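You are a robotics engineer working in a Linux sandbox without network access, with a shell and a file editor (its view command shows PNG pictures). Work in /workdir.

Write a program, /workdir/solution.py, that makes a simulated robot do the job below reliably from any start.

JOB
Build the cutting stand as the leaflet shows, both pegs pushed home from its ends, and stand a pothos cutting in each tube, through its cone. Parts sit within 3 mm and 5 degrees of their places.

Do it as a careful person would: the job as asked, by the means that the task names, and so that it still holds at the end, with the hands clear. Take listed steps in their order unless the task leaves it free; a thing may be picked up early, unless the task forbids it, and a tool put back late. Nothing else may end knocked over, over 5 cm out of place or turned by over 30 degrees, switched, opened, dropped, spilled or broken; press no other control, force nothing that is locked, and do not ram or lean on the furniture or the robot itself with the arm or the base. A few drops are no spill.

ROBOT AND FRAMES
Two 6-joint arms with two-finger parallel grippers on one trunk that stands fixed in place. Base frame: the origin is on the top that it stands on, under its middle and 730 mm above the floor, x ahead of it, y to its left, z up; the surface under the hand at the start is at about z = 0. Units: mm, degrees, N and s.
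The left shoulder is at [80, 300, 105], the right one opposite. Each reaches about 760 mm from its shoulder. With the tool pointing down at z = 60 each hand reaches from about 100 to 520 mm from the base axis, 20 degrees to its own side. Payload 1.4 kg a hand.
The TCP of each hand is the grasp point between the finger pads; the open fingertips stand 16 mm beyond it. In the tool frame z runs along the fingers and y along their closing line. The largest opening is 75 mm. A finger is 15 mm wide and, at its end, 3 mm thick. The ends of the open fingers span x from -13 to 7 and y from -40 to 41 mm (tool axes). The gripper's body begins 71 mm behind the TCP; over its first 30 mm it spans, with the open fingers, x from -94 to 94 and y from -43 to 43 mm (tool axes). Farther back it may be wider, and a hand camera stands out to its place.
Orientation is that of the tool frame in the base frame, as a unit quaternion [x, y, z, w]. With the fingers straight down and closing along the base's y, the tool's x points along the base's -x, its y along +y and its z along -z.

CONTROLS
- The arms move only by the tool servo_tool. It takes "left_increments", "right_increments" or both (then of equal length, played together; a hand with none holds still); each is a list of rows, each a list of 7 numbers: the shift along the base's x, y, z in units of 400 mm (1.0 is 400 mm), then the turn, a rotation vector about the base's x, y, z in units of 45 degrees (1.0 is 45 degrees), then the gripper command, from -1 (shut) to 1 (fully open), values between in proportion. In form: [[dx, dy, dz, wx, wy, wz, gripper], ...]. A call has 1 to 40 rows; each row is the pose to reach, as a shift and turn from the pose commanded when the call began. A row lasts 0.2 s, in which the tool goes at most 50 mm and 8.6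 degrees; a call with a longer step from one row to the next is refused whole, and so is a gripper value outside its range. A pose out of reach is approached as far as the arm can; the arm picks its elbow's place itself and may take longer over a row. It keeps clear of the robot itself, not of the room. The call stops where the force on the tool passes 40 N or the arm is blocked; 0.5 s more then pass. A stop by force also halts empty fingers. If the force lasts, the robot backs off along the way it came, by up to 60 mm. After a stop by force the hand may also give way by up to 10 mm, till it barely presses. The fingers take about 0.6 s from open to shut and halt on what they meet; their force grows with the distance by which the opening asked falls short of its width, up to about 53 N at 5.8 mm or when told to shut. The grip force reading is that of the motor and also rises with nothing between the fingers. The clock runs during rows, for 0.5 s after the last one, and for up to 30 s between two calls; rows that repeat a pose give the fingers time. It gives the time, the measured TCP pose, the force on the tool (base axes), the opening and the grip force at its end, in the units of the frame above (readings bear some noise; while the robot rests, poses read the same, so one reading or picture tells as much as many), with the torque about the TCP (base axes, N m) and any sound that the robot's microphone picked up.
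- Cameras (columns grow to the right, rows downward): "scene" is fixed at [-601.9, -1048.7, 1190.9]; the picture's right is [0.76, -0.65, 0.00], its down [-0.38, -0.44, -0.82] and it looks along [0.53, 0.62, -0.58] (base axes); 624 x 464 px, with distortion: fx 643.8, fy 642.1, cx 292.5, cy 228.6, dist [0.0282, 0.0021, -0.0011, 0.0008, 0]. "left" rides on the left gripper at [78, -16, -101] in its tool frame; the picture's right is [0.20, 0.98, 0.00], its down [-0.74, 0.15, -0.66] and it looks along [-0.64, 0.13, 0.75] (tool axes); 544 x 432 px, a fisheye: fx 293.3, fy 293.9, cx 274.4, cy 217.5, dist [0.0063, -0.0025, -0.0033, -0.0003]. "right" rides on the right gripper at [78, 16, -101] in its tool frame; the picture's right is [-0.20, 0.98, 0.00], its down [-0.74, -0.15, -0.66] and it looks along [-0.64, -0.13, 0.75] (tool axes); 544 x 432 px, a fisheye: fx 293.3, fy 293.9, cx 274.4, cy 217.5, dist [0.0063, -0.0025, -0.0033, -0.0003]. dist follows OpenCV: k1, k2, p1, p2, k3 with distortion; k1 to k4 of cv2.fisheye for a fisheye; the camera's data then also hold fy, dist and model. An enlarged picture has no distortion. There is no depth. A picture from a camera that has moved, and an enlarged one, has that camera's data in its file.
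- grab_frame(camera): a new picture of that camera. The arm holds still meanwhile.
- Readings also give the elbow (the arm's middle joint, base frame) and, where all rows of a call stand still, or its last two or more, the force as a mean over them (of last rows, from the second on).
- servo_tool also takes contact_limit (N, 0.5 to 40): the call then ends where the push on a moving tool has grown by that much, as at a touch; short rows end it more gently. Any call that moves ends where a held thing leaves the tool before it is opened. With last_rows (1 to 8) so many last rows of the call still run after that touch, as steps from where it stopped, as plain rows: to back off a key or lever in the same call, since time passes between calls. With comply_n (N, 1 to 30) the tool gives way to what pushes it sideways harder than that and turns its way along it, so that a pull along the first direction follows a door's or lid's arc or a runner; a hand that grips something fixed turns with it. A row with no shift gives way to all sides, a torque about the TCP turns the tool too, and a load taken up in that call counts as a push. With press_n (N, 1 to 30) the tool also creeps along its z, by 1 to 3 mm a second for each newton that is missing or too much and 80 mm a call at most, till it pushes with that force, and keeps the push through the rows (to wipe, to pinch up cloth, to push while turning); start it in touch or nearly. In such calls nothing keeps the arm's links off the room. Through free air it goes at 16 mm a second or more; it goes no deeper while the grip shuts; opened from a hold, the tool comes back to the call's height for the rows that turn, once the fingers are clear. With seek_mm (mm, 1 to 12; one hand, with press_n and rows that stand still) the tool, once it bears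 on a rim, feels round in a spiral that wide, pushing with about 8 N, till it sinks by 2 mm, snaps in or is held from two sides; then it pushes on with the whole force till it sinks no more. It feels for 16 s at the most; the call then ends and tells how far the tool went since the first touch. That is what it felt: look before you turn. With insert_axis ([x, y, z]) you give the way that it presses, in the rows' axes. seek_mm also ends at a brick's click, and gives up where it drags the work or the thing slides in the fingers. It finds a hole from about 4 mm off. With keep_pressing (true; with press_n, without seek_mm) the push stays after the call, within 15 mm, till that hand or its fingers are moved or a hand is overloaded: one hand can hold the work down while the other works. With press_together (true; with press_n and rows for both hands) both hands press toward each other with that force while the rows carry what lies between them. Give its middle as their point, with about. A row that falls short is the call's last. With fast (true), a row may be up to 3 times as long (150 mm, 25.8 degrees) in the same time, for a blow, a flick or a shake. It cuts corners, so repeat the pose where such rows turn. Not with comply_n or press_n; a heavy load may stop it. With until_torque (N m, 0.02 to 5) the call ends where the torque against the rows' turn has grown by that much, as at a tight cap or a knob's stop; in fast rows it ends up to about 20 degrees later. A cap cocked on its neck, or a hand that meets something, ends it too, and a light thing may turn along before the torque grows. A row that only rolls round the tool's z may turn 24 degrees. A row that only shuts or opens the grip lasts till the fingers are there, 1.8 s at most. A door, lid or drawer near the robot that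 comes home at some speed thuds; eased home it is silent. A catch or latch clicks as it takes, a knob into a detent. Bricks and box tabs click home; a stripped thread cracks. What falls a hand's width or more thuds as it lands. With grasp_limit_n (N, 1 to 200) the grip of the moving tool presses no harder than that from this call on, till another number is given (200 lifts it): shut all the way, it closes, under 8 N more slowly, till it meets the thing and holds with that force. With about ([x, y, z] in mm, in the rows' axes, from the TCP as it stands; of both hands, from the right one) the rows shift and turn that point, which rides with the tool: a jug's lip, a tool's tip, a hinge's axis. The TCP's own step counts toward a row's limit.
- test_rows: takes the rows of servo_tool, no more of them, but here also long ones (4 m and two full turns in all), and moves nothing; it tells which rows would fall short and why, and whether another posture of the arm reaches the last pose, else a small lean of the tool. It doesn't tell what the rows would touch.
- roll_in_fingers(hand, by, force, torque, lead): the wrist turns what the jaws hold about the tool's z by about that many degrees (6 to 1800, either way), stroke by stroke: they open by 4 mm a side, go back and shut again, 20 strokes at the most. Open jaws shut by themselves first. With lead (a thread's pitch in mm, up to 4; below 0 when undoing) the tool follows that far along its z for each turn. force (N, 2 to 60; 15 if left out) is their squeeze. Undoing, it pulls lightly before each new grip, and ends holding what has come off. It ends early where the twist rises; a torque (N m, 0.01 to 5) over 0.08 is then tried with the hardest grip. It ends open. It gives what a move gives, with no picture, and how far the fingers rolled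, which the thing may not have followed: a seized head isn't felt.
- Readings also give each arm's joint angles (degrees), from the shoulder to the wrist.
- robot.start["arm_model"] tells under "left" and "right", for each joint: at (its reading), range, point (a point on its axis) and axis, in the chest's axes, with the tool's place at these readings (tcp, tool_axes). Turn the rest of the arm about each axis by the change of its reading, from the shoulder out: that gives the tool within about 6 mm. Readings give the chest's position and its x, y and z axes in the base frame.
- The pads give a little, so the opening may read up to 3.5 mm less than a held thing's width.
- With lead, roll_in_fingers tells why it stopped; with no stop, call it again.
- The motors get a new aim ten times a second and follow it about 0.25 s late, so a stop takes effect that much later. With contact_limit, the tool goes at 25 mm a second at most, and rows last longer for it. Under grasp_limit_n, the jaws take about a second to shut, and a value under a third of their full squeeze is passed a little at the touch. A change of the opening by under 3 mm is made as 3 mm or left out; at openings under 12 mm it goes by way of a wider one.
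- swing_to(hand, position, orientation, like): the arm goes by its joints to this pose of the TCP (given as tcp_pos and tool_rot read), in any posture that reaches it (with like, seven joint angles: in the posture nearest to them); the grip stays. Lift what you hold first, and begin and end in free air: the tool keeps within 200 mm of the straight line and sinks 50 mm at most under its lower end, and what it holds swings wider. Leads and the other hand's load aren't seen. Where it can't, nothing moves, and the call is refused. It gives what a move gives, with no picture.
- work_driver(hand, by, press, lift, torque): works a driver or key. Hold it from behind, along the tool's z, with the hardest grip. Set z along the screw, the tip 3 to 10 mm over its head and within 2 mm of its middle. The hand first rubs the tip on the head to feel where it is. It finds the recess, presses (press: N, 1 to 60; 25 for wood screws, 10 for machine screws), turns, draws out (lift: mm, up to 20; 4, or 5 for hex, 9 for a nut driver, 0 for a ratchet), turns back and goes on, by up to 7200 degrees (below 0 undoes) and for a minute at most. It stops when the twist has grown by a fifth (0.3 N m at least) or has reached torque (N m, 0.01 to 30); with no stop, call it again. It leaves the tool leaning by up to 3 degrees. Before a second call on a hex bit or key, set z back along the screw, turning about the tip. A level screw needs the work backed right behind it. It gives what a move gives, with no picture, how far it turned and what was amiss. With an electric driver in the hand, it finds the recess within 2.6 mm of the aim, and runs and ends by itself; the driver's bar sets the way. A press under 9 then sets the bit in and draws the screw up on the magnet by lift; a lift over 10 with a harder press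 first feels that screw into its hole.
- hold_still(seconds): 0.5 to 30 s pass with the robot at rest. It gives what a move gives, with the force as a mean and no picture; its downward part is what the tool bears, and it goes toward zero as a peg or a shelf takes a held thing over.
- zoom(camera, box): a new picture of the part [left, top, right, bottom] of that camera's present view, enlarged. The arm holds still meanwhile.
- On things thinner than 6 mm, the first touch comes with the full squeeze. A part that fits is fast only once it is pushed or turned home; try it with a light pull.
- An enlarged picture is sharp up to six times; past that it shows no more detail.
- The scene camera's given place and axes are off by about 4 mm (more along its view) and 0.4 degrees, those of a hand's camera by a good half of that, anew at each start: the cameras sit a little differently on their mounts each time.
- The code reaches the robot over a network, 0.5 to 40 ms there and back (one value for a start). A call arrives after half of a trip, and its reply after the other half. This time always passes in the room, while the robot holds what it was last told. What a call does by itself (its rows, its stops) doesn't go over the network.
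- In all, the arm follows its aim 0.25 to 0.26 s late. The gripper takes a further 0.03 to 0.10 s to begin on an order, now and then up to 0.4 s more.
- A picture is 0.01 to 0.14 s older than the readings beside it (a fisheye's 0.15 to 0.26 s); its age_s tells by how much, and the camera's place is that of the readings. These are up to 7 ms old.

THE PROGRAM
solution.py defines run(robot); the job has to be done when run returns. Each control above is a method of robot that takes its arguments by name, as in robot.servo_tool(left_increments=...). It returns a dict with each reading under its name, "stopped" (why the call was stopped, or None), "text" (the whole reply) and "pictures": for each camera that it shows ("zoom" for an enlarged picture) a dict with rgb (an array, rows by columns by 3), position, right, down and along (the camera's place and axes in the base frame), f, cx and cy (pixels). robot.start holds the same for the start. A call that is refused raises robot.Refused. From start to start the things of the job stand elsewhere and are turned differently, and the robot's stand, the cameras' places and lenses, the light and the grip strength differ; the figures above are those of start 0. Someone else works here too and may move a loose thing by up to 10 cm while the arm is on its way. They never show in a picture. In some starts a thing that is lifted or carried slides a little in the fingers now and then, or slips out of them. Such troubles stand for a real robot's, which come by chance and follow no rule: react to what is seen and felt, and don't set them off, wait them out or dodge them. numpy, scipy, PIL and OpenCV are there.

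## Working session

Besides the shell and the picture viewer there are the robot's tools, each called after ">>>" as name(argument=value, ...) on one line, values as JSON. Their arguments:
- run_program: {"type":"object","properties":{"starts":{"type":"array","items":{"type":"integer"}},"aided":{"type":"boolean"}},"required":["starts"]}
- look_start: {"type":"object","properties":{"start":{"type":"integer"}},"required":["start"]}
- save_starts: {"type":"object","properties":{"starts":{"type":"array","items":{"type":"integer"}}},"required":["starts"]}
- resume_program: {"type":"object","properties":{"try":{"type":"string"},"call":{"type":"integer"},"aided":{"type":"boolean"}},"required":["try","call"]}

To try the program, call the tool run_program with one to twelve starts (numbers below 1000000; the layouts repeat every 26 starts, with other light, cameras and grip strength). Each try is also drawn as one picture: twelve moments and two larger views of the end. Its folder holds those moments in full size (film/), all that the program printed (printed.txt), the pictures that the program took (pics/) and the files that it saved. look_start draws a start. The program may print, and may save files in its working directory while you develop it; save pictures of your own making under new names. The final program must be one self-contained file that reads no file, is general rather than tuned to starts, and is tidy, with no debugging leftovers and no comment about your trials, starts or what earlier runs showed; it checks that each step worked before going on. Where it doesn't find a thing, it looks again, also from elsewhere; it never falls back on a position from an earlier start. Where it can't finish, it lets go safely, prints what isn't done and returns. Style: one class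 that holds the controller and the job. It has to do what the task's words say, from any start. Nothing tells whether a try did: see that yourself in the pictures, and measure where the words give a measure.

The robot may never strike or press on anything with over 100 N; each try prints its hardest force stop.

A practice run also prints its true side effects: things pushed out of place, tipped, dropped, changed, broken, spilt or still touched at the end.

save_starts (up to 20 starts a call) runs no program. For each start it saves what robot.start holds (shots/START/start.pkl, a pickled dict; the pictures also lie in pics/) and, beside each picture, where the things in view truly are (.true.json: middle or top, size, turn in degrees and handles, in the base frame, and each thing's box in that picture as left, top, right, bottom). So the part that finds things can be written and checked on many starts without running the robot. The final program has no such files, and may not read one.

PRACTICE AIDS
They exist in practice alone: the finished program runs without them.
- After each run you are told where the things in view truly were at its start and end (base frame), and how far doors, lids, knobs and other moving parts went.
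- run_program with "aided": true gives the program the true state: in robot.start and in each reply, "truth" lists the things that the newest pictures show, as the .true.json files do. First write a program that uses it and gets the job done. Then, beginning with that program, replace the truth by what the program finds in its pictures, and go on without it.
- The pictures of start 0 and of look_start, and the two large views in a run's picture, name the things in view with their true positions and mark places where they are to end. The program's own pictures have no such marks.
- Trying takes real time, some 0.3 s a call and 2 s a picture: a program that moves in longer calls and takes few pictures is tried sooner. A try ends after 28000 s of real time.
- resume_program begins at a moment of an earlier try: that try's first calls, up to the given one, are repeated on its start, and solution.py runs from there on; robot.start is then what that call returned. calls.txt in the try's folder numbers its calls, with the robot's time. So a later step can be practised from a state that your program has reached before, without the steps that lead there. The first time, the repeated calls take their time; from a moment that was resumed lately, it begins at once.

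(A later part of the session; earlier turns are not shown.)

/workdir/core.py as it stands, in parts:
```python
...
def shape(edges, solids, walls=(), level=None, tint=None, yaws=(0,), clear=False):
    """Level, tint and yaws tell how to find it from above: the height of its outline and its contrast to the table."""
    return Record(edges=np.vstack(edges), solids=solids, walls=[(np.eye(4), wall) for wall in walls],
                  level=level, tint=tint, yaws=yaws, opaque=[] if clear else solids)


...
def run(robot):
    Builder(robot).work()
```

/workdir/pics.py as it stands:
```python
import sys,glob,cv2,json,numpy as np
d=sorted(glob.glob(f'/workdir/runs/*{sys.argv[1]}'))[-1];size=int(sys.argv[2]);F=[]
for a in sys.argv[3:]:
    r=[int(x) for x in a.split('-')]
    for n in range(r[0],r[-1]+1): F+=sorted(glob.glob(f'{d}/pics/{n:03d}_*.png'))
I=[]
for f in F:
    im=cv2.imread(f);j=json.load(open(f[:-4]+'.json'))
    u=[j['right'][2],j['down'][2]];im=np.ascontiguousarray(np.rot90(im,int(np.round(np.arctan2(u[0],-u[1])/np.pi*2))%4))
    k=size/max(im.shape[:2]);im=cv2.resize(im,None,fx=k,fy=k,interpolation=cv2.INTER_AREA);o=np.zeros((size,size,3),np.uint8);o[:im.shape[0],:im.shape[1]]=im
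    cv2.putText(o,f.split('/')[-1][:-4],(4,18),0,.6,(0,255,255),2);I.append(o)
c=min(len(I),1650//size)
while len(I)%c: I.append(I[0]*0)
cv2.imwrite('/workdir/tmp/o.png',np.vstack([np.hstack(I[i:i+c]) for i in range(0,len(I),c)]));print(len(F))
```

View /workdir/tmp/o.png

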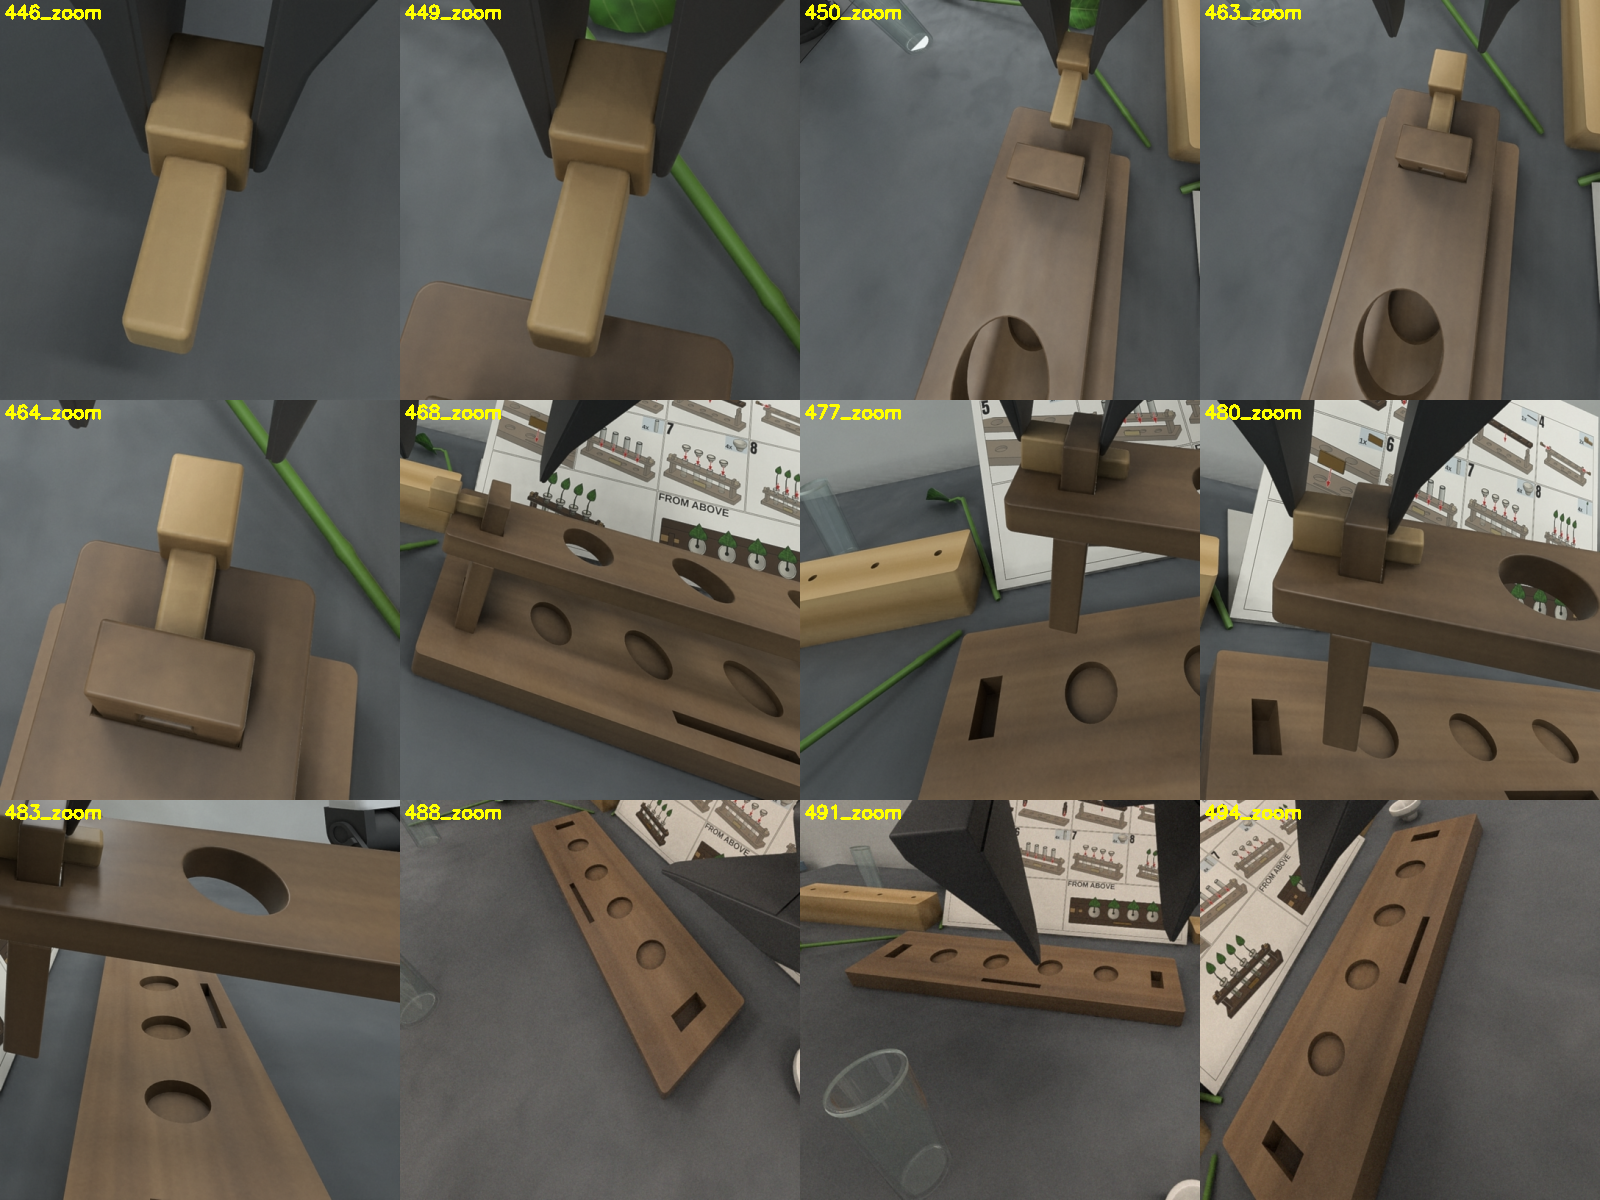

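```bash
cd /workdir && awk '$2>785 && $2<1000 {printf "%s:%.0f:%s ", $1,$2,substr($4,1,2)} END{print ""}' runs/039_start255/calls.txt; cat runs/039_start255/pics/400_zoom.json 2>/dev/null | head -c 600; python3 - <<'EOF'
import glob,json
F=sorted(glob.glob('/workdir/runs/039_start255/pics/*_zoom.png'),key=lambda f:int(f.split('/')[-1].split('_')[0]))
Z=[l.split() for l in open('/workdir/runs/039_start255/calls.txt') if 'zoom' in l]
print(len(F),len(Z))
print([(f.split('/')[-1][:-9],z[1]) for f,z in zip(F,Z) if 785<float(z[1])<1010])
EOF
sed -n '/    def command/,/    def motor_angles/p;/    def set_fingers/,/    def look/p' core.py
```

```text
354:786:se 355:790:se 356:790:zo 357:790:zo 358:792:se 359:796:se 360:800:se 361:800:zo 362:802:se 363:806:se 364:808:se 365:812:se 366:813:se 367:815:se 368:816:se 369:816:zo 370:817:zo 371:822:se 372:826:se 373:826:zo 374:826:zo 375:827:zo 376:833:se 377:834:ho 378:834:zo 379:841:se 380:842:ho 381:842:zo 382:851:se 383:853:se 384:854:ho 385:854:zo 386:865:se 387:866:se 388:870:se 389:874:se 390:878:se 391:881:se 392:884:se 393:885:se 394:886:se 395:889:se 396:893:se 397:893:zo 398:893:zo 399:895:se 400:902:se 401:907:se 402:910:se 403:910:zo 404:913:se 405:917:se 406:920:se 407:922:se 408:923:se 409:924:se 410:926:se 411:928:se 412:932:se 413:932:zo 414:933:zo 415:934:se 416:936:se 417:940:se 418:940:zo 419:942:se 420:946:se 421:950:se 422:953:se 423:955:se 424:956:se 425:957:se 426:959:se 427:961:se 428:965:se 429:965:zo 430:965:zo 431:967:se 432:970:se 433:971:ho 434:971:zo 435:976:se 436:977:ho 437:977:zo 438:984:se 439:985:ho 440:985:zo 441:994:se 442:1000:se 
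429 429
[('403', '789.9'), ('404', '790.1'), ('408', '799.9'), ('417', '816.5'), ('418', '816.7'), ('421', '826.1'), ('422', '826.4'), ('423', '826.7'), ('426', '833.7'), ('429', '842.1'), ('434', '854.2'), ('446', '892.7'), ('447', '892.8'), ('453', '910.5'), ('463', '932.1'), ('464', '932.7'), ('468', '939.8'), ('480', '964.9'), ('481', '965.1'), ('485', '971.3'), ('488', '976.7'), ('491', '984.8'), ('496', '1000.9'), ('499', '1006.0')]
    def command(self, hand, aims, **options):
        """Sends aims, given as motor angles, one a row; arm.spring is how far the last aim leads the motors besides the bearing."""
        arm = self.arms[hand]
        chain, halts = np.clip(aims + self.bearing(hand, aims), LOW + 0.3, HIGH - 0.3), 0
        while len(chain):
            start = arm.read + arm.spring + arm.bearing
            chain = in_short_steps(np.vstack([start, chain]))
            start, poses = frames(arm.nominal, start)[-1], frames(arm.nominal, chain[:40])[-1]
            turns = untwist(poses @ inverse(start))[:, 3:]
            count = 1 + np.cumprod(norm(np.diff(turns, axis=0)) < 8.5).sum()
            rows = np.c_[(poses - start)[:, :3, 3] / 400, turns / 45, np.full(len(poses), 2 * arm.asked / FULL_OPENING - 1)]
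            due = self.reply['time_s'] + 0.2 * count
            self.take_reply(self.robot.servo_tool(**{hand + '_increments': rows[:count].tolist()}, **options))
            stopped, lag = self.reply['stopped'], abs(chain[:count] - arm.read).max(1)
            halted = bool(stopped) or self.reply['time_s'] < due or lag[-1] > 25
            halts += halted
            arm.bearing = self.bearing(hand, arm.read) * (not halted)
            arm.spring = (chain[count - 1] - arm.read - arm.bearing) * (not halted)
            if arm.held and not self.holds(arm.move):
                self.lose(hand)
            if stopped and 'left the tool' not in stopped or halts > 4:
                raise RuntimeError(f'the {hand} arm was stopped: {stopped or "it falls short of its aims"}')
            chain = chain[lag.argmin() + 1 if halted else count:] if arm.held or not stopped else ()

    def lose(self, hand):
        """Notes that a thing has left the hand, and where it is likely to have landed."""
        arm = self.arms[hand]
        thing, arm.held = arm.held, None
        below = [T for T in (arm.move.take.stations[0], arm.move.leave.stations[0] @ arm.move.turn) if norm((T - thing.T)[:2, 3]) < 20]
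        thing.T, thing.lost = below[0] if below else shift(z=-corners(self.solids([thing]))[:, 2].min()) @ thing.T, True
        thing.host = self.host_of(thing)
        self.set_fingers(hand, arm.move.part.opening)
        raise RuntimeError(f'the {thing.kind} slipped out of the {hand} hand')

    def take_reply(self, reply):
        self.reply = reply
        for hand, arm in self.arms.items():
            before, arm.read = arm.read, self.read_joints(hand)
            arm.spring = arm.spring + before - arm.read
            arm.play = np.clip(arm.play - (arm.read[0] - before[0]) / arm.errors[PLAY], -1, 1)
            arm.opening = reply[hand + '_grip_width']
            if arm.held:
                arm.held.T = self.tool(hand) @ arm.grip

    def motor_angles(self, hand, a):
    def set_fingers(self, hand, opening, **options):
        arm = self.arms[hand]
        arm.asked = opening
        self.command(hand, np.tile(arm.read + arm.spring, (4, 1)), **options)

    def park(self, hand):
        """Takes a free hand out of the way."""
        return bool(self.arms[hand].held) or abs(self.joints(hand) - parked(hand)).max() < 4 or self.go(hand, parked(hand))

    def begin_search(self):
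        """Lifts both hands, as far as there is a free way up, and from now on keeps them above anything that may stand on the table."""
        self.searching, top = False, 200 if self.board else 270
        for hand in SIDE:
            start, obstacles, ways = self.joints(hand), self.obstacles(hand, [t for t in self.things if t.lost]), []
            for a in ([start], self.escaping(hand, start, obstacles, None)) if self.tool(hand)[2, 3] < top - 10 else ():
                a = np.vstack([a, self.rising(hand, a[-1], top - self.tool(hand, a[-1])[2, 3])[1:]])
                gaps = self.gaps(hand, a, obstacles)
                ways.append(a[:np.cumprod((gaps >= np.minimum(gaps[0] - 2, 5)).all(1)).sum()])
            a = max(ways, key=lambda a: min(self.tool(hand, a[-1])[2, 3], top - 20), default=[start])
            if len(a) > 1:
                self.follow(hand, a[1:], 80)
        self.searching = True

    # ------------------------------------------------------------ looking

    def look(self, camera, points=None, pad=10, frame=None):
```

```bash
cd /workdir && python3 pics.py 039_start255 400 421-423 426-434 446-468 485-491
```

```text
15
```

View /workdir/tmp/o.png

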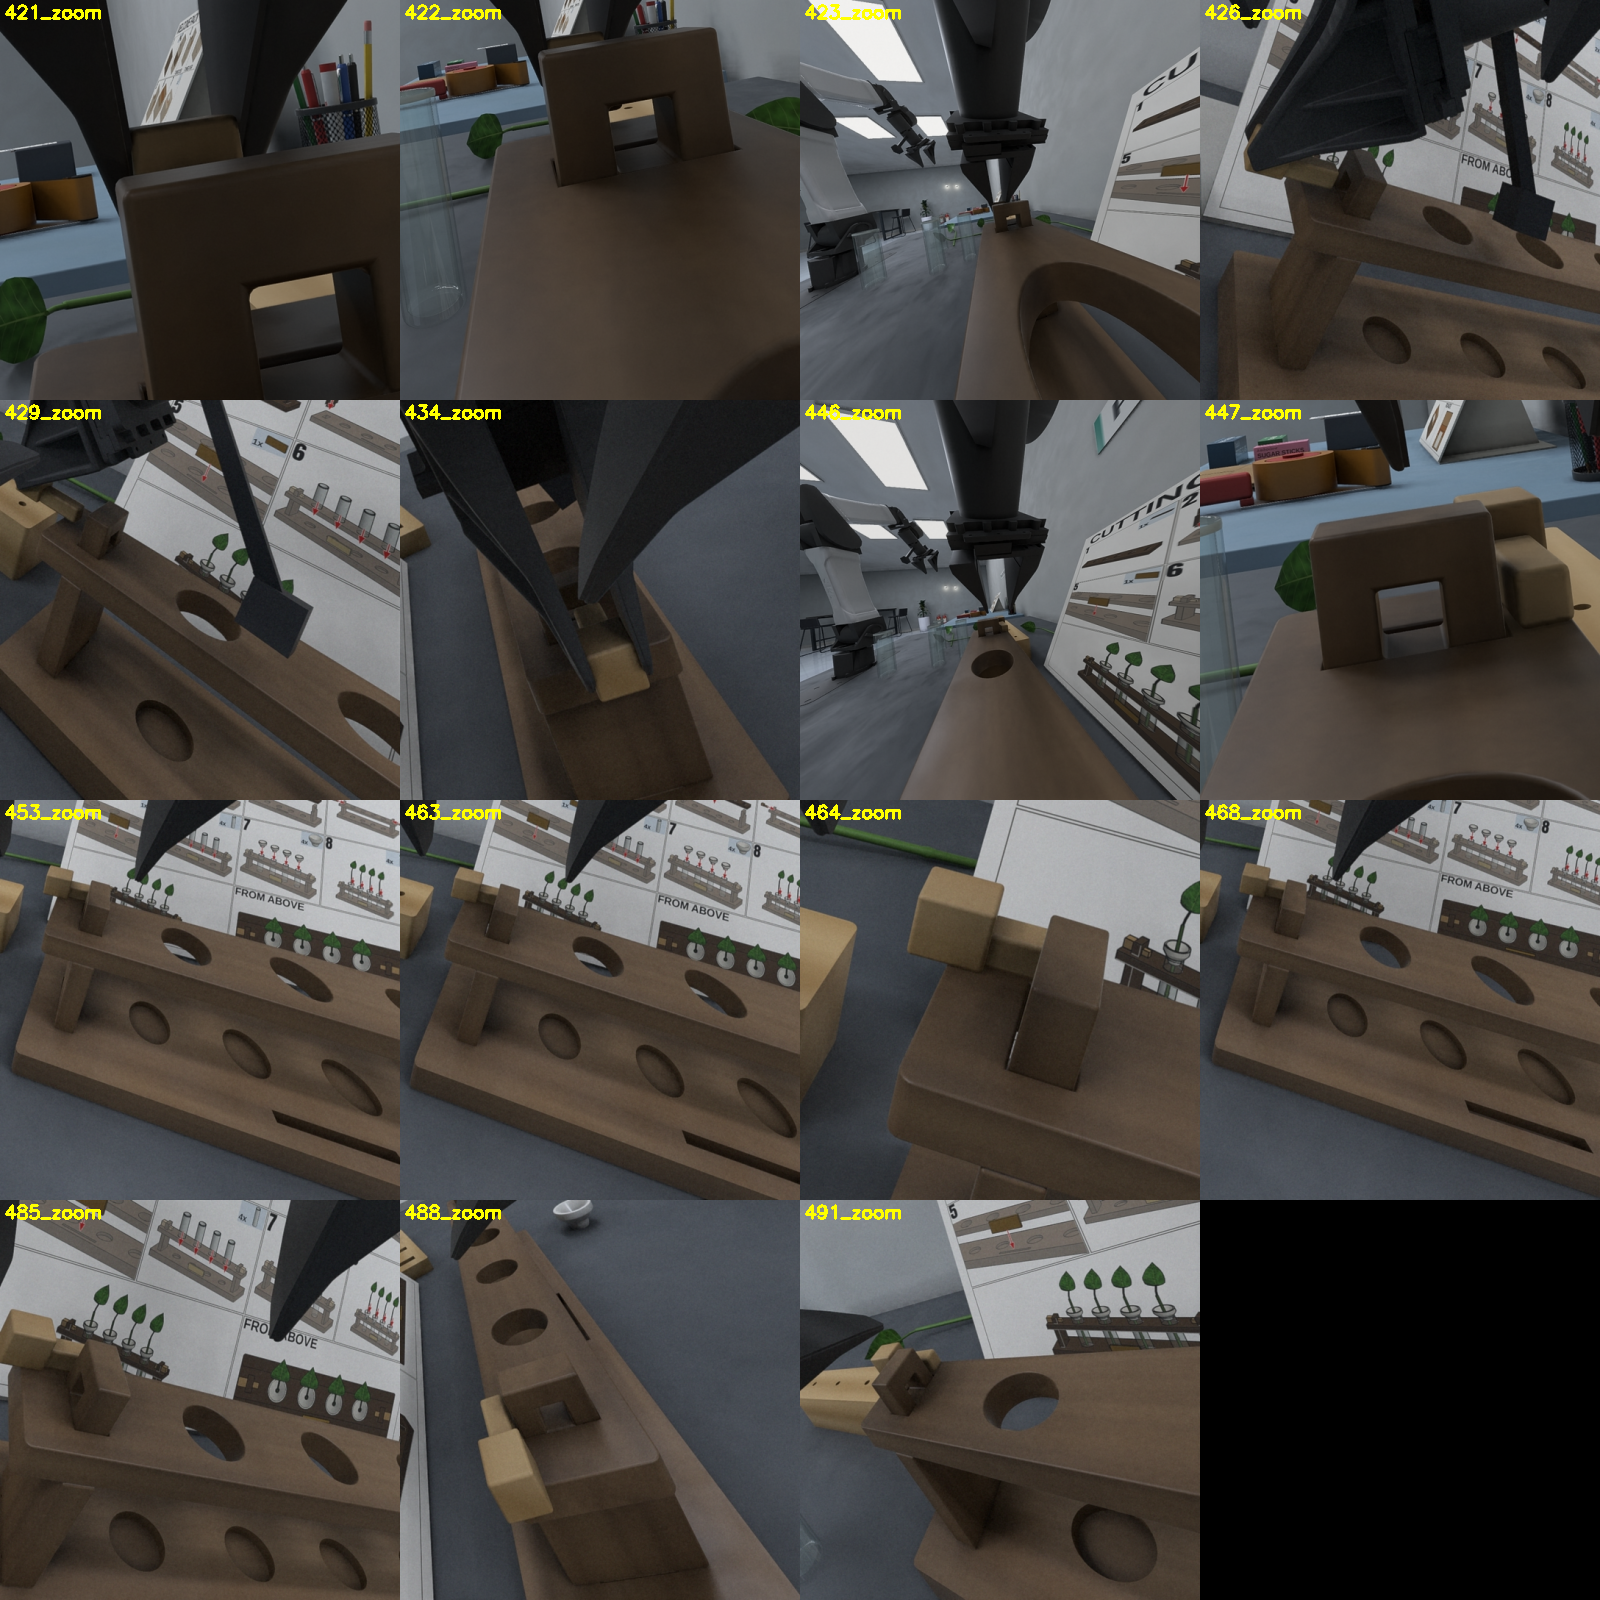

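```bash
cd /workdir && sed -n '/    def usable/,/    def stand(/p' core.py; cat tmp/pl.py | cut -c1-260
```

```text
    def usable(self, part, ways=None):
        """For each hand, the grips that serve these ways; without ways, all."""
        return {hand: np.isfinite(ways[hand].cost) if ways else np.ones(len(part.grips), bool) for hand in SIDE}

    def possible(self, ways):
        return any(np.isfinite(way.cost).any() for way in ways.values())

    def ways_to_take(self, thing, part, T, others=None, ignored=()):
        """How each hand can take a thing at T, or leave it there, by the grips that also serve the other ways."""
        hosts, lift, turns, way = [], np.array([0, 0, part.lift]), part.symmetry, ENTRIES[thing.kind]
        if T is thing.T and thing.host is self.board:
            hosts, lift = self.stand(), (T @ way.frame)[:3, 2] * (way.depth + 12)
        elif T is thing.T and thing.host:
            hosts, lift = [thing.host], np.array([0, 0, max(part.lift, SHAPES[thing.host.kind].level + 10 - T[2, 3])])
        if thing.kind == 'cutting':
            level = (np.degrees(np.arctan2(T[2, 1], T[2, 0])) + 7.5) % 15 - 7.5
            turns = turn('z', level + np.array([0] if part is GRIPS['cutting'][0] else [0, -7.5, 7.5]))
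        stations = shift(*np.outer(lift, np.linspace(0, 1, int(norm(lift) / 45) + 2))) @ T
        return {hand: self.access(hand, thing, part, stations, turns, usable, hosts, ignored) for hand, usable in self.usable(part, others).items()}

    def ways_to_seat(self, thing, part, seat, others=None, ignored=()):
        way, hosts = ENTRIES[thing.kind], self.stand()
        turns, costs = self.leaf_turns(thing, seat) if thing.kind == 'cutting' else (part.symmetry, None)
        stations = self.before_seat(thing.kind, seat, np.linspace(way.last, way.depth + 12, int(way.depth / 45) + 2))
        stations = np.vstack([stations, [self.board.T @ way.lookout @ inverse(self.board.T) @ stations[-1]]])
        return {hand: self.access(hand, thing, part, stations, turns, usable, hosts, ignored, costs)
                for hand, usable in self.usable(part, others).items()}

    def ways_in(self, seat, radius):
        """The room above the other free seats that their cuttings need."""
        others = [other for other in self.free_seats('cutting') if not np.array_equal(other, seat)]
        return [s for other in others for s in moved([drum(120, 400, radius)], self.board.T @ other)]

    def leaf_turns(self, thing, seat):
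        """The turns in which a cutting goes into a seat clear of the others and of their ways in, and what each costs."""
        body, solids = balls(SHAPES['cutting'].solids, 6), self.solids(self.planted(thing)) + self.ways_in(seat, 24)
        points = apply(self.board.T @ seat @ shift(z=np.arange(0, 121, 15))[:, None] @ ANY_YAW, body[:, :3])
        gaps = np.min([distance(s, points.reshape(-1, 3)) for s in solids], 0).reshape(points.shape[:-1])
        gaps = (gaps - body[:, 3]).min((0, 2))
        return ANY_YAW[gaps > 3], np.interp(gaps[gaps > 3], (3, 12, 22), (8, 2, 0))

    def before_seat(self, kind, seat, gap, aside=np.eye(4)):
        """A part's pose on its way into a seat."""
        frame = ENTRIES[kind].frame
        return self.board.T @ seat @ frame @ shift(z=gap) @ aside @ inverse(frame)

    def best_move(self, thing, part, takes, leaves, seat=None):
        """The best hand and grip for both ends of a move; None if no grip serves both."""
        costs = {hand: part.cost + takes[hand].cost + leaves[hand].cost for hand in SIDE}
        hand = min(SIDE, key=lambda hand: costs[hand].min())
        i = costs[hand].argmin()
        if not np.isfinite(costs[hand][i]):
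            return None
        take, leave = (Record(way=ways[hand].way[i], stations=ways[hand].stations) for ways in (takes, leaves))
        turned = takes[hand].turn[i]
        return Record(cost=costs[hand][i], hand=hand, thing=thing, part=part, seat=seat, take=take, leave=leave,
                      grip=turned @ part.grips[i], turn=leaves[hand].turn[i] @ inverse(turned))

    def cheapest(self, moves, fair=FAIR_COST, count=1):
        """The cheapest of the moves, of which no more are worked out once so many have a fair cost."""
        found = []
        for move in filter(None, moves):
            found.append(move)
            if sum(m.cost < fair for m in found) == count:
                break
        return min(found, key=lambda m: m.cost, default=None)

    def free_places(self, thing, rest, near, avoided=()):
        """Poses in which a thing could rest on the bare table, amid where things were found; those first that are roomy and near a point."""
        n = 2000
        poses = flat(*self.rng.uniform((140, -660, 0), (580, 660, 360), (n, 3)).T) @ rest
        body = balls(SHAPES[thing.kind].solids, 14)
        points = apply(poses, body[:, :3]).reshape(-1, 3)
        feet = [s for arm in self.arms.values() for s in moved([drum(0, 100, 75)], arm.foot)]
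        solids = self.room + feet + self.solids([t for t in self.things if t is not thing]) + list(avoided)
        rim = ConvexHull(self.tabletop).equations
        inside = 30 - (points[:, :2] @ rim[:, :2].T + rim[:, 2]).max(1)
        room = (np.min([inside] + [distance(s, points) for s in solids], 0).reshape(n, -1) - body[:, 3]).min(1)
        far = norm(apply(poses, body[:, :3].mean(0))[:, :2] - near)
        order = np.argsort(far / 8 - np.minimum(room, 60) + self.rng.uniform(0, 25, n))
        return poses[order[room[order] > 15][:40]]

    def rests_for(self, thing):
        """The poses to let go of a thing in: the proper one, or else one that leaves it no worse than it lies."""
        kind, up = thing.kind, thing.T[2, :3]
        if kind == 'cutting':
            return [lying(thing.T)]
        rank = np.argmin([abs(R[2, 2] - up[2]) if len(GRIPS[kind][0].symmetry) > 1 else norm(R[2, :3] - up) for R in rests(kind)])
        topples = [(goal, on_origin(kind, R)) for R, goal in TOPPLES.get(kind, ()) if goal < rank]
        return [T for _, T in sorted(list(enumerate(rests(kind)[:rank + 1])) + topples, key=lambda option: option[0])]

    def plan_direct(self, thing, seat, ignored=()):
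        def moves():
            for part in GRIPS[thing.kind]:
                takes = self.ways_to_take(thing, part, thing.T, ignored=ignored)
                yield self.best_move(thing, part, takes, self.ways_to_seat(thing, part, seat, takes, ignored), seat)

        return self.cheapest(moves())

    def plan_relay(self, thing, seat, ignored=()):
        """A move to a place from which a hand can take the thing to its seat."""
        usual = GRIPS[thing.kind][0]
        leaves = self.ways_to_seat(thing, usual, seat, ignored=ignored)
        seater = min(SIDE, key=lambda hand: leaves[hand].cost.min())

        def moves():
            for part in GRIPS[thing.kind] if self.possible(leaves) else ():
                takes = self.ways_to_take(thing, part, thing.T, ignored=ignored)
                taker = min(SIDE, key=lambda hand: takes[hand].cost.min())
                near = (280, 180 * (SIDE[taker] + SIDE[seater]))
                for T in self.free_places(thing, self.rests_for(thing)[0], near) if self.possible(takes) else ():
                    first = self.best_move(thing, part, takes, self.ways_to_take(thing, part, T, takes, ignored))
                    second = first and self.best_move(thing, usual, self.ways_to_take(thing, usual, T, leaves, ignored), leaves)
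                    if second:
                        first.cost = max(first.cost, second.cost) + 0.2 * min(first.cost, second.cost) + DETOUR
                        yield first

        return self.cheapest(moves(), FAIR_COST + DETOUR, 3)

    def places_for(self, thing, part, takes, rest, avoided=()):
        """A move that takes a thing to a roomy place away from the board."""
        avoided = moved(SHAPES['board'].solids, self.board.T, 50) + list(avoided)
        places = self.free_places(thing, rest, (330, 1.3 * thing.T[1, 3]), avoided) if self.possible(takes) else ()
        return self.cheapest((self.best_move(thing, part, takes, self.ways_to_take(thing, part, T, takes)) for T in places), count=3)

    def plan_aside(self, thing, avoided=(), ignored=()):
        """A move that takes a thing elsewhere and puts it as nearly right as can be."""
        self.measured(thing)
        takes = [(part, self.ways_to_take(thing, part, thing.T, ignored=ignored)) for part in GRIPS[thing.kind]]
        moves = (self.cheapest(self.places_for(thing, part, ways, rest, avoided) for part, ways in takes) for rest in self.rests_for(thing))
        return next(filter(None, moves), None)

    def loose(self, *kinds):
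        return [t for t in self.things if t.kind in kinds and t.seat is None]

    def gap(self, thing, solids):
        body = balls(self.solids([thing]), 5)
        return min(((distance(s, body[:, :3]) - body[:, 3]).min() for s in solids), default=np.inf)

    def lying_on(self, thing):
        """The loose cuttings that a thing would carry along if it were lifted."""
        swept = [s for z in range(10, 130, 6) for s in moved(self.solids([thing]), shift(z=z))]
        return [t for t in self.loose('cutting') if t is not thing and self.gap(t, swept) < 2]

    def plan_clearing(self, thing, seat):
        """A move that takes another loose thing out of the way of this one."""
        others = [t for t in self.loose('peg', 'tube', 'cone', 'cutting') if t is not thing]
        move = self.cheapest(plan(thing, seat, others) for plan in (self.plan_direct, self.plan_relay)) or self.plan_aside(thing, (), others)
        if not move:
            return None
        ends = [(move.take, move.grip)] + [(move.leave, move.turn @ move.grip)] * (move.seat is not None)
        poses = [T @ grip for end, grip in ends for T in (*end.stations, shift(*end.way) @ end.stations[0])]
        lane = [s for a in self.solve(move.hand, np.array(poses)) for s in self.arm_solids(move.hand, a=a, opening=move.part.opening)]
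        blockers = self.lying_on(thing) or sorted((t for t in others if self.gap(t, lane) < 8), key=lambda t: self.gap(t, lane))
        clearing = self.cheapest(self.plan_aside(t, moved(lane, np.eye(4), 40)) for t in blockers if t.moves < MOST_MOVES)
        if clearing:
            clearing.cost = max(clearing.cost, move.cost) + DETOUR * len(blockers)
        return clearing

    def next_move(self, kind, seats):
        """The most direct of the moves that bring a step forward."""
        things = sorted(self.loose(kind), key=lambda t: t.T[1, 3])
        seats = sorted(seats, key=lambda seat: (self.board.T @ seat)[1, 3])
        apart = [min((norm((t.seat - seat)[:3, 3]) for t in self.things if t.kind == kind and t.seat is not None), default=0) for seat in seats]
        order = sorted(np.ndindex(len(things), len(seats)), key=lambda p: (apart[p[1]] > 80, abs(p[0] - p[1]), things[p[0]].mishaps))
        pairs = [(things[i], seats[j]) for i, j in order]
        free = [(thing, seat) for thing, seat in pairs if not self.lying_on(thing)]

        def moves():
            yield from (self.measured(thing) and self.plan_direct(thing, seat) for thing, seat in free)
            yield from (self.measured(thing) and self.plan_relay(thing, seat) for thing, seat in free[:len(things)] if thing.moves < MOST_MOVES)
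            yield from (self.measured(thing) and self.plan_clearing(thing, seat) for thing, seat in pairs[:len(things)])

        return (self.cheapest(self.plan_aside(cutting) for cutting in self.lying_on(self.board) if cutting.host is not self.board)
                or self.cheapest(moves()) or self.cheapest(self.plan_aside(thing) for thing in things if thing.moves < MOST_MOVES))

    def strokes(self, thing):
        """Ways in which a thing would yield to a fingertip without meeting another: the point pushed, and the poses it goes through."""
        shares, middle = np.linspace(0, 1, 7), SHAPES[thing.kind].solids[0].T[:3, 3]
        if thing.kind == 'cutting':
            ends = [((0, 0, z), shift(*apply(thing.T, (0, 0, pivot)))) for z, pivot in ((25, 175), (145, 0))]
            out = [(point, P @ turn('z', angle * shares) @ inverse(P) @ thing.T) for point, P in ends for angle in (-50, -35, -20, 20, 35, 50)]
        else:
            out = [(middle, shift(*np.outer(way, shares)) @ thing.T) for length in (30, 60, 100) for way in apply(ANY_YAW[::2], (length, 0, 0))]
        body = balls(SHAPES[thing.kind].solids, 5)
        solids = self.room + self.solids([t for t in self.things if t is not thing and t not in self.loose('cutting')])
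        rim = ConvexHull(self.tabletop).equations

        def room(T):
            points = apply(T, body[:, :3])
            return (np.min([40 - (points[:, :2] @ rim[:, :2].T + rim[:, 2]).max(1)] + [distance(s, points) for s in solids], 0) - body[:, 3]).min()

        return [(point, poses) for point, poses in out if min(map(room, poses[1:])) > min(room(poses[0]) - 2, 3)]

    def rake_way(self, hand, thing, point, poses):
        """Postures that set the shut fingers down behind a point of a thing and draw them along the table; None if there are none."""
        n, uniform, fingers = 30000, self.rng.uniform, hand_balls(hand, RAKE)
        start, end = apply(poses[[0, -1]], point) * (1, 1, 0)
        outward = np.degrees(np.arctan2(*(start - self.arms[hand].foot[:3, 3])[1::-1]))
        swing, roll, lean, behind = outward + uniform(-1, 1, n) ** 3 * 180, uniform(0, 360, n), uniform(0, 64, n), uniform(8, 60, n)
        easing = np.minimum(lean, uniform(-10, 35, n).clip(0))

        def tools(i, share):
            R = turn('z', swing[i]) @ turn('y', 180 - lean[i] + share * easing[i]) @ turn('z', roll[i]) @ shift(z=-16)
            tips = start + unit(end - start) * (share * (norm(end - start) + 10) - behind[i])[:, None]
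            return shift(*tips[:, :2].T, -apply(R, fingers[fingers[:, 2] > 9, :3])[..., 2].min(1)) @ R

        i = np.arange(n)
        for share in (0, 1):
            i = i[self.slack(hand, self.solve(hand, tools(i, share))) > 1.5]
        i = i[np.argsort(behind[i] * self.rng.uniform(1, 2, len(i)))[:1500]]
        i = i[self.clearance(hand, self.solve(hand, tools(i, 0)), self.solids([thing]), RAKE, floor=-3.2) > 3][:100]
        if not len(i):
            return None
        chain = [tools(i, share) for share in np.linspace(0, 1, 9)]
        lifts = [[shift(*height * unit(np.eye(3)[2] - 0.5 * T[:, :3, 2]).T) @ T for height in (15, 40)] for T in (chain[0], chain[-1])]
        a = self.solve(hand, np.array(lifts[0][::-1] + chain + lifts[1]))
        fine = self.slack(hand, a).min(0) > 0.5
        a, i = a[:, fine], i[fine]
        gaps = self.clearance(hand, a.reshape(-1, 6), self.obstacles(hand, [thing], True), RAKE, floor=-20, far=20).reshape(len(a), -1).min(0)
        gaps[self.clearance(hand, a.reshape(-1, 6), [], RAKE, floor=-0.5).reshape(len(a), -1).min(0) < 0] = 0
        cost = np.where(gaps > 2, behind[i] / 8 + 150 / (gaps + 5) ** 2, np.inf)
        return Record(hand=hand, thing=thing, postures=a[:, cost.argmin()], T=poses[-1], cost=cost.min()) if np.isfinite(cost).any() else None

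    def plan_rake(self, thing):
        """A stroke that draws a thing which no hand can take to where one can, or at least nearer."""
        def distance_of(T):
            return min(norm(apply(T, SHAPES[thing.kind].solids[0].T[:3, 3]) - arm.foot[:3, 3]) for arm in self.arms.values())

        def options():
            for point, poses in sorted(self.strokes(thing), key=lambda stroke: distance_of(stroke[1][-1])):
                stroke = self.cheapest(self.rake_way(hand, thing, point, poses) for hand in SIDE)
                if stroke:
                    ways = (self.ways_to_take(thing, part, stroke.T, ignored=self.loose('cutting')) for part in GRIPS[thing.kind])
                    costs = [way.cost.min() for both in ways for way in both.values()]
                    gain = distance_of(thing.T) - distance_of(stroke.T)
                    stroke.cost += min(costs + [40 - gain / 5 if gain > 12 else np.inf])
                    yield stroke if np.isfinite(stroke.cost) else None

        return self.cheapest(options(), 14, 2)

    # ------------------------------------------------------------ checking by eye

    def stand(self):
import time,os
os.environ['OMP_NUM_THREADS']='1'
from ds import *
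np.set_printoptions(precision=1)
def state(n):
    F=[f'/workdir/tmp/st/{n}.pkl'] if '_' not in str(n) else glob.glob(f'/workdir/state/{n}*')
    b=Builder.__new__(Builder);b.__dict__.update(pickle.load(open(F[0],'rb'))[1]);b.measured=lambda t:True;b.searching=False
    for t in b.things:
        t.moves=getattr(t,'moves',0);t.lost=getattr(t,'lost',False)
        if t.kind=='cutting': t.T=shift(z=max(2.7-apply(t.T,CUTTING_OUTLINE[:2])[:,2].min(),0))@t.T
    if not hasattr(b,'tabletop'): b.tabletop=np.vstack([grid((60,),(-330,330)),corners(b.solids(b.things))[:,:2]])
    for a in b.arms.values(): a.bearing=np.zeros(6)
    return b
def desc(b,m):
    if m is None: return 'NONE'
    G=m.grip;f=[i for i,p in enumerate(GRIPS[m.thing.kind]) if p is m.part][0]
    return f"{m.thing.kind[:3]}{m.thing.serial}({m.thing.T[0,3]:.0f},{m.thing.T[1,3]:.0f}) {m.hand[0]}{f} c{m.cost:.0f} L{np.degrees(np.arccos(-G[2,2])):.0f}"+('' if m.seat is not None else '>({:.0f},{:.0f})'.format(*m.leave.stations[0][:2,3]))
def draw_map(b,name='/workdir/tmp/o.png',k=1):
    im=np.full((800*k,1600*k,3),255,np.uint8)
    def px(P): return np.c_[(800-P[:,1])*k,(760-P[:,0])*k].astype(np.int32)
    for a in b.arms.values(): cv2.circle(im,tuple(px(a.foot[None,:3,3])[0].tolist()),50*k,(0,0,0),1)
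    for t in b.things:
        for s in b.solids([t]): cv2.polylines(im,[cv2.convexHull(px(corners([s])))],True,(0,140,0) if t.kind=='cutting' else (0,0,200),1)
        cv2.putText(im,f'{t.kind[:2]}{t.serial}',tuple(px(t.T[None,:3,3])[0].tolist()),0,.5*k,(200,0,0))
    if name: cv2.imwrite(name,im)
    return im
def simulate(n,verbose=False,b=None):
    b=b or state(n);t0=time.time();out=[];worst=0
    for kind,seats in STEPS.items():
        for it in range(len(seats)+8):
            free=b.free_seats(kind)
            if not free or not b.loose(kind): break
            t1=time.time();m=b.next_move(kind,free);worst=max(worst,time.time()-t1)
            if not m: pickle.dump((0,{k:v for k,v in b.__dict__.items() if k!='measured'}),open(f'/workdir/tmp/st/{n}s.pkl','wb'));return out+[f'STUCK {kind} '+str([(t.serial,t.T[:3,3].round().tolist()) for t in b.loose(kind)])],b
            if verbose or m.seat is None or m.cost>FAIR_COST: out.append(desc(b,m))
            t=m.thing
            if m.seat is None:
                t.T=shift(*b.rng.normal(size=2)*2,-2.3*(t.kind=='cutting'))@m.leave.stations[0]@m.turn;t.host=None;t.moves+=1
            else:
                t.T=b.board.T@m.seat@m.turn;t.seat=m.seat;t.host=b.board
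                if kind=='cutting': t.T=t.T@shift(z=92)@turn('x',-7)@shift(z=-92)
        else: return out+['LOOP '+kind],b
    return out+[f'ok {time.time()-t0:.0f}s worst {worst:.0f}s'],b
if __name__=='__main__':
    for n in sys.argv[1:]:
        if n!='-v': print(n,' | '.join(simulate(n,'-v' in sys.argv)[0]),flush=True)
```

```bash
cd /workdir && python3 - <<'EOF'
import cv2,glob,numpy as np
I=[]
for n in (247,250,252):
    F=sorted(glob.glob(f'/workdir/runs/039_start{n}/film/*'));print([f.split('/')[-1] for f in F][-4:])
    im=cv2.imread(f'/workdir/runs/039_start{n}/film.png');print(im.shape)
    h=im.shape[0];I.append(im)
cv2.imwrite('/workdir/tmp/o.png',I[0])
EOF
```

```text
['08_1322s.png', '09_1664s.png', '10_2053s.png', '11_2455s.png']
(1000, 1280, 3)
['08_606s.png', '09_837s.png', '10_958s.png', '11_1109s.png']
(1000, 1280, 3)
['08_377s.png', '09_529s.png', '10_656s.png', '11_793s.png']
(1000, 1280, 3)
```

View /workdir/tmp/o.png

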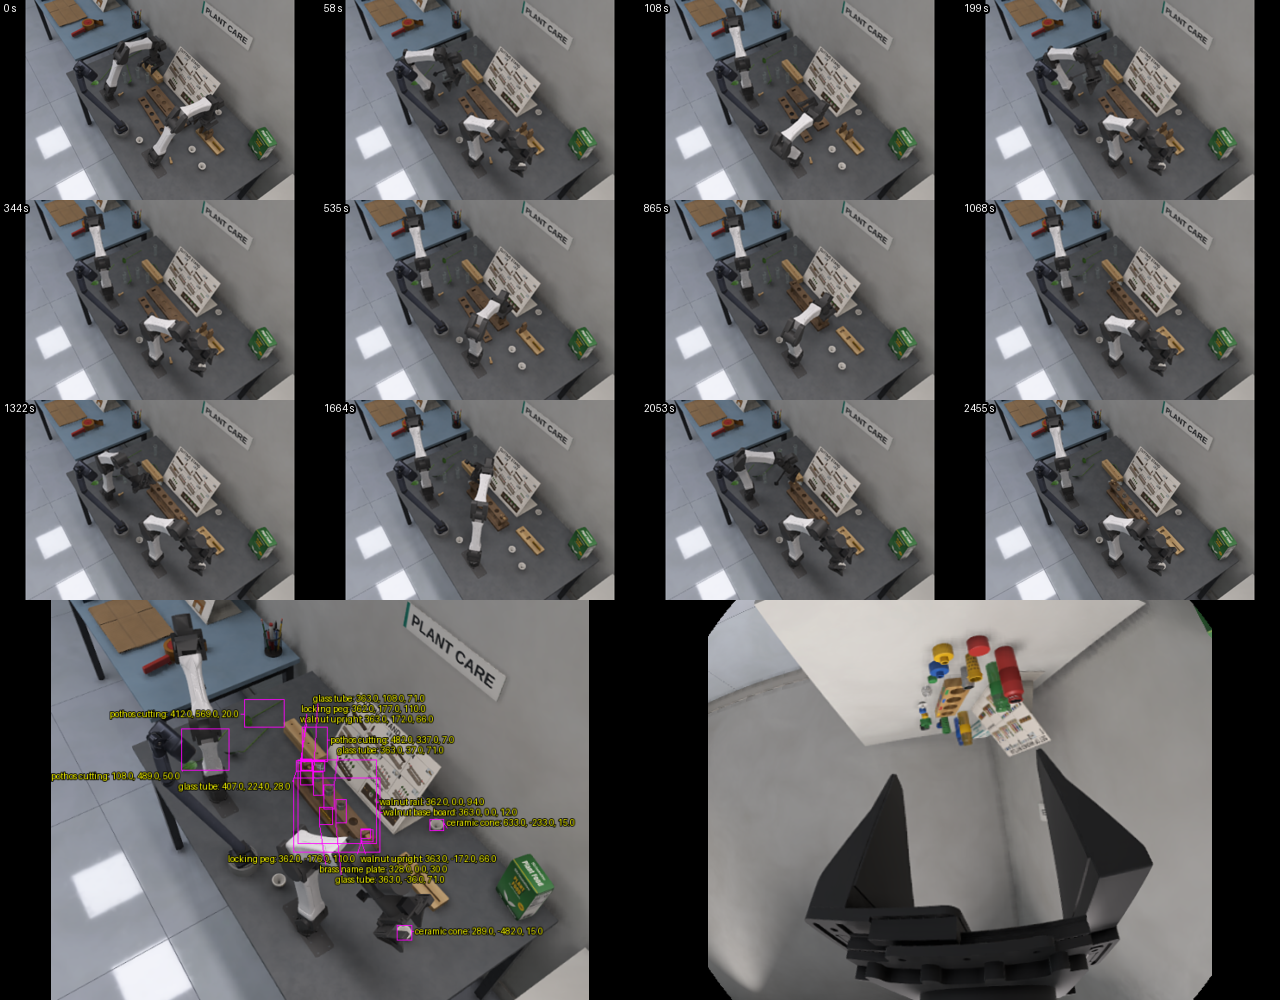

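```bash
cd /workdir && cat > zt.py <<'EOF'
import glob,sys
d=f'/workdir/runs/{sys.argv[1]}'
F=sorted(glob.glob(d+'/pics/*_zoom.png'),key=lambda f:int(f.split('/')[-1].split('_')[0]))
Z=[l.split() for l in open(d+'/calls.txt') if 'zoom' in l]
print(' '.join(f"{f.split('/')[-1][:-9]}@{float(z[1]):.0f}" for f,z in zip(F,Z) if float(sys.argv[2])<float(z[1])<float(sys.argv[3])))
EOF
python3 zt.py 039_start247 975 1045; python3 zt.py 039_start247 1740 1820; python3 zt.py 039_start252 620 760; python3 zt.py 039_start249 2600 2730;  sed -n '/^SHAPES = /,/^    .block/p;/^def finger_thickness/,/^def parked/p' core.py | cut -c1-190; sed -n '/    def obstacles/,/    def load/p' core.py
```

```text
485@978 489@995 498@1014 499@1015 504@1023 507@1027 510@1032 513@1042
789@1740 792@1744 795@1747 798@1750 802@1755 805@1759 809@1801 812@1807 815@1816
333@623 334@623 338@636 346@652 352@662 355@669 358@673 362@688 366@692 370@704 375@722 378@725 382@731 385@739 388@747 391@755 394@758
1128@2605 1131@2608 1134@2617 1138@2657 1142@2668 1145@2672 1149@2678 1152@2685 1156@2724
def finger_thickness(z):
    return 3 + 0.35 * (16 - z)


def hand_solids(hand, opening, camera=True):
    out = [box((-43, 0, -73), (104, 88, 26)), moved([drum(-197, -85, 30)], shift(x=-44))[0], box((-85, 0, -98), (22, 34, 26))]
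    for side in (-1, 1):
        out.append(box((-43, side * (opening / 2 + 14), -60), (104, 30, 24)))
        for (z0, _), (z1, back) in zip(FINGER[:-2], FINGER[1:-1]):
            t = finger_thickness(z1)
            out.append(box(((back + 7) / 2, side * (opening + t) / 2, (z0 + z1) / 2), (7 - back, t, z0 - z1)))
    if camera:
        out += [box((83, -17 * SIDE[hand], -107), (30, 30, 30)), rod((-20, 0, -120), (80, -16 * SIDE[hand], -108), 7)]
    return out


def hand_balls(hand, opening):
    solids = hand_solids(hand, opening)
    out = [balls(solids[:3] + solids[-2:], 16, 4), balls([solids[3], solids[9]], 13, 2)]
    for z in (16, 10, 3, -5, -14, -24, -35, -47):
        back = np.interp(-z, -FINGER[:, 0], FINGER[:, 1])
        x = np.linspace(back, 7, int((7 - back) / 14) + 2)
        y = opening / 2 + finger_thickness(z)
        out.append(grid(x, (-y, -opening / 2, opening / 2, y), (z,), (0,)))
    return np.vstack(out)


def parked(hand):
SHAPES = {
    'board': shape([rectangle(0, 0, 24, 399.9, 96, 5), rectangle(0, SLOT_Y, 24, 70.8, 5.7)]
                   + [rectangle(x, 0, 24, 14.55, 30.55) for x in MORTISES] + [circle(x, 0, 24, 15.6) for x in HOLES],
                   [box((0, 0, 12), (400, 96, 24))], level=24, tint=WALNUT, yaws=np.arange(-130, -49, 1.5)),
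    'rail': shape([rectangle(0, 0, z, 399.9, 53.85, 5) for z in (15, 0.1)]
                  + [rectangle(x, 0, 15, 14.95, 30.95) for x in MORTISES] + [circle(x, 0, 15, 15.9) for x in HOLES],
                  [box((0, 0, 7.5), (400, 54, 15))], level=15, tint=WALNUT, yaws=np.arange(-180, 0, 1.5)),
    'upright': upright_shape(),
    'peg': shape([cuboid(s, 2) for s in PEG], PEG, level=9.3, tint=PINE, yaws=np.arange(0, 360, 10)),
    'plate': block_shape((69.6, 4.5, 32), PINE, CROSSWISE, 1.5),
    'tube': shape([circle(0, 0, z, radius) for z, radius in ((105, 15.05), (105, 12.7), (101.8, 15.05), (5, 12), (0.8, 13.6))],
                  [drum(0, 105, 15)], [(5, 15, 100, 15)], level=105, clear=True),
    'cone': cone_shape(),
    'cutting': shape([circle(0, 0, 0, 2.7)], [drum(0, STEM, 2.7), rod((0, 0, STEM), LEAF[:3, 3], 2.5)]
                     + moved([box((0, 0, 22), (44, 8, 40)), box((0, 0, 50), (20, 8, 20))], LEAF), [(0, 2.7, STEM, 2.7)]),
    'rack': block_shape((210, 64, 24), PINE, CROSSWISE),
    'block': block_shape((232, 52, 46), PINE, CROSSWISE),
    def obstacles(self, hand, without=(), other_parked=False):
        things = [t for t in self.things if t is not self.arms[hand].held and t not in without]
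        unseen = LOW_THINGS * self.searching + TALL_THINGS * bool(self.missing('leaflet') or self.missing('carton'))
        swaying = moved(self.solids([t for t in self.planted() if t in things]), np.eye(4), 5)
        return self.room + unseen + self.solids(things) + swaying + moved(self.other_arm(hand, other_parked), np.eye(4), 8)

    # ------------------------------------------------------------ keeping clear

    def clearance(self, *arguments, **options):
        return self.gaps(*arguments, **options).min(1)

    def gaps(self, hand, a, obstacles, opening=None, load=None, floor=0.0, far=40.0):
        """For each posture, the gaps between the arm with its load and each obstacle; the last one is to the table and itself."""
        if len(a) > 300:
            return np.concatenate([self.gaps(hand, half, obstacles, opening, load, floor, far) for half in np.array_split(a, 2)])
        out = np.full((len(a), len(obstacles) + 1), float(far))
        if not len(a):
            return out
        arm = self.arms[hand]
        links = frames(arm.foot, a)
        tip = hand_balls(hand, arm.opening if opening is None else opening)
        tip = tip if load is None else np.vstack([tip, load])
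        bodies = LINK_BALLS[1:] + [tip]
        points = np.concatenate([apply(T, b[:, :3]) for T, b in zip(links[1:], bodies)], 1)
        radii = np.concatenate([b[:, 3] for b in bodies])
        gaps = np.minimum(points[..., 2] - radii - floor, far)
        for T, link in zip(links[:3], LINKS):
            local = apply(inverse(T) @ links[-1], tip[:, :3]).reshape(-1, 3)
            gap = np.min([distance(s, local) for s in link], 0).reshape(len(a), -1) - tip[:, 3] - 6
            gap[:, (tip[:, 2] < -90) & (tip[:, 0] < 0) & (link is LINKS[2])] = far
            gaps[:, -len(tip):] = np.minimum(gaps[:, -len(tip):], gap)
        out[:, -1] = gaps.min(1)
        points, radii = points.reshape(-1, 3), np.tile(radii, len(a))
        x, y, z = np.ascontiguousarray(points.T)
        reach = radii + far
        for s, column in zip(obstacles, out.T):
            (cx, cy, cz), (ex, ey, ez) = s.T[:3, 3], abs(s.T[:3, :3]) @ s.half
            i = np.flatnonzero(abs(y - cy) < ey + reach)
            i = i[(abs(z[i] - cz) < ez + reach[i]) & (abs(x[i] - cx) < ex + reach[i])]
            if len(i):
                np.minimum.at(column, i // gaps.shape[1], distance(s, points[i]) - radii[i])
        return out

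    def load(self, hand):
```

```bash
cd /workdir && python3 - <<'EOF'
import subprocess,cv2,numpy as np
o=[]
for a in (['039_start247','400','498','499','809','812'],['039_start252','400','338','346','352','358'],['039_start249','400','1128','1131','1134','1138']):
    subprocess.run(['python3','pics.py']+a);o.append(cv2.imread('tmp/o.png'))
cv2.imwrite('tmp/o.png',np.vstack(o))
EOF
```

```text
4
4
4
```

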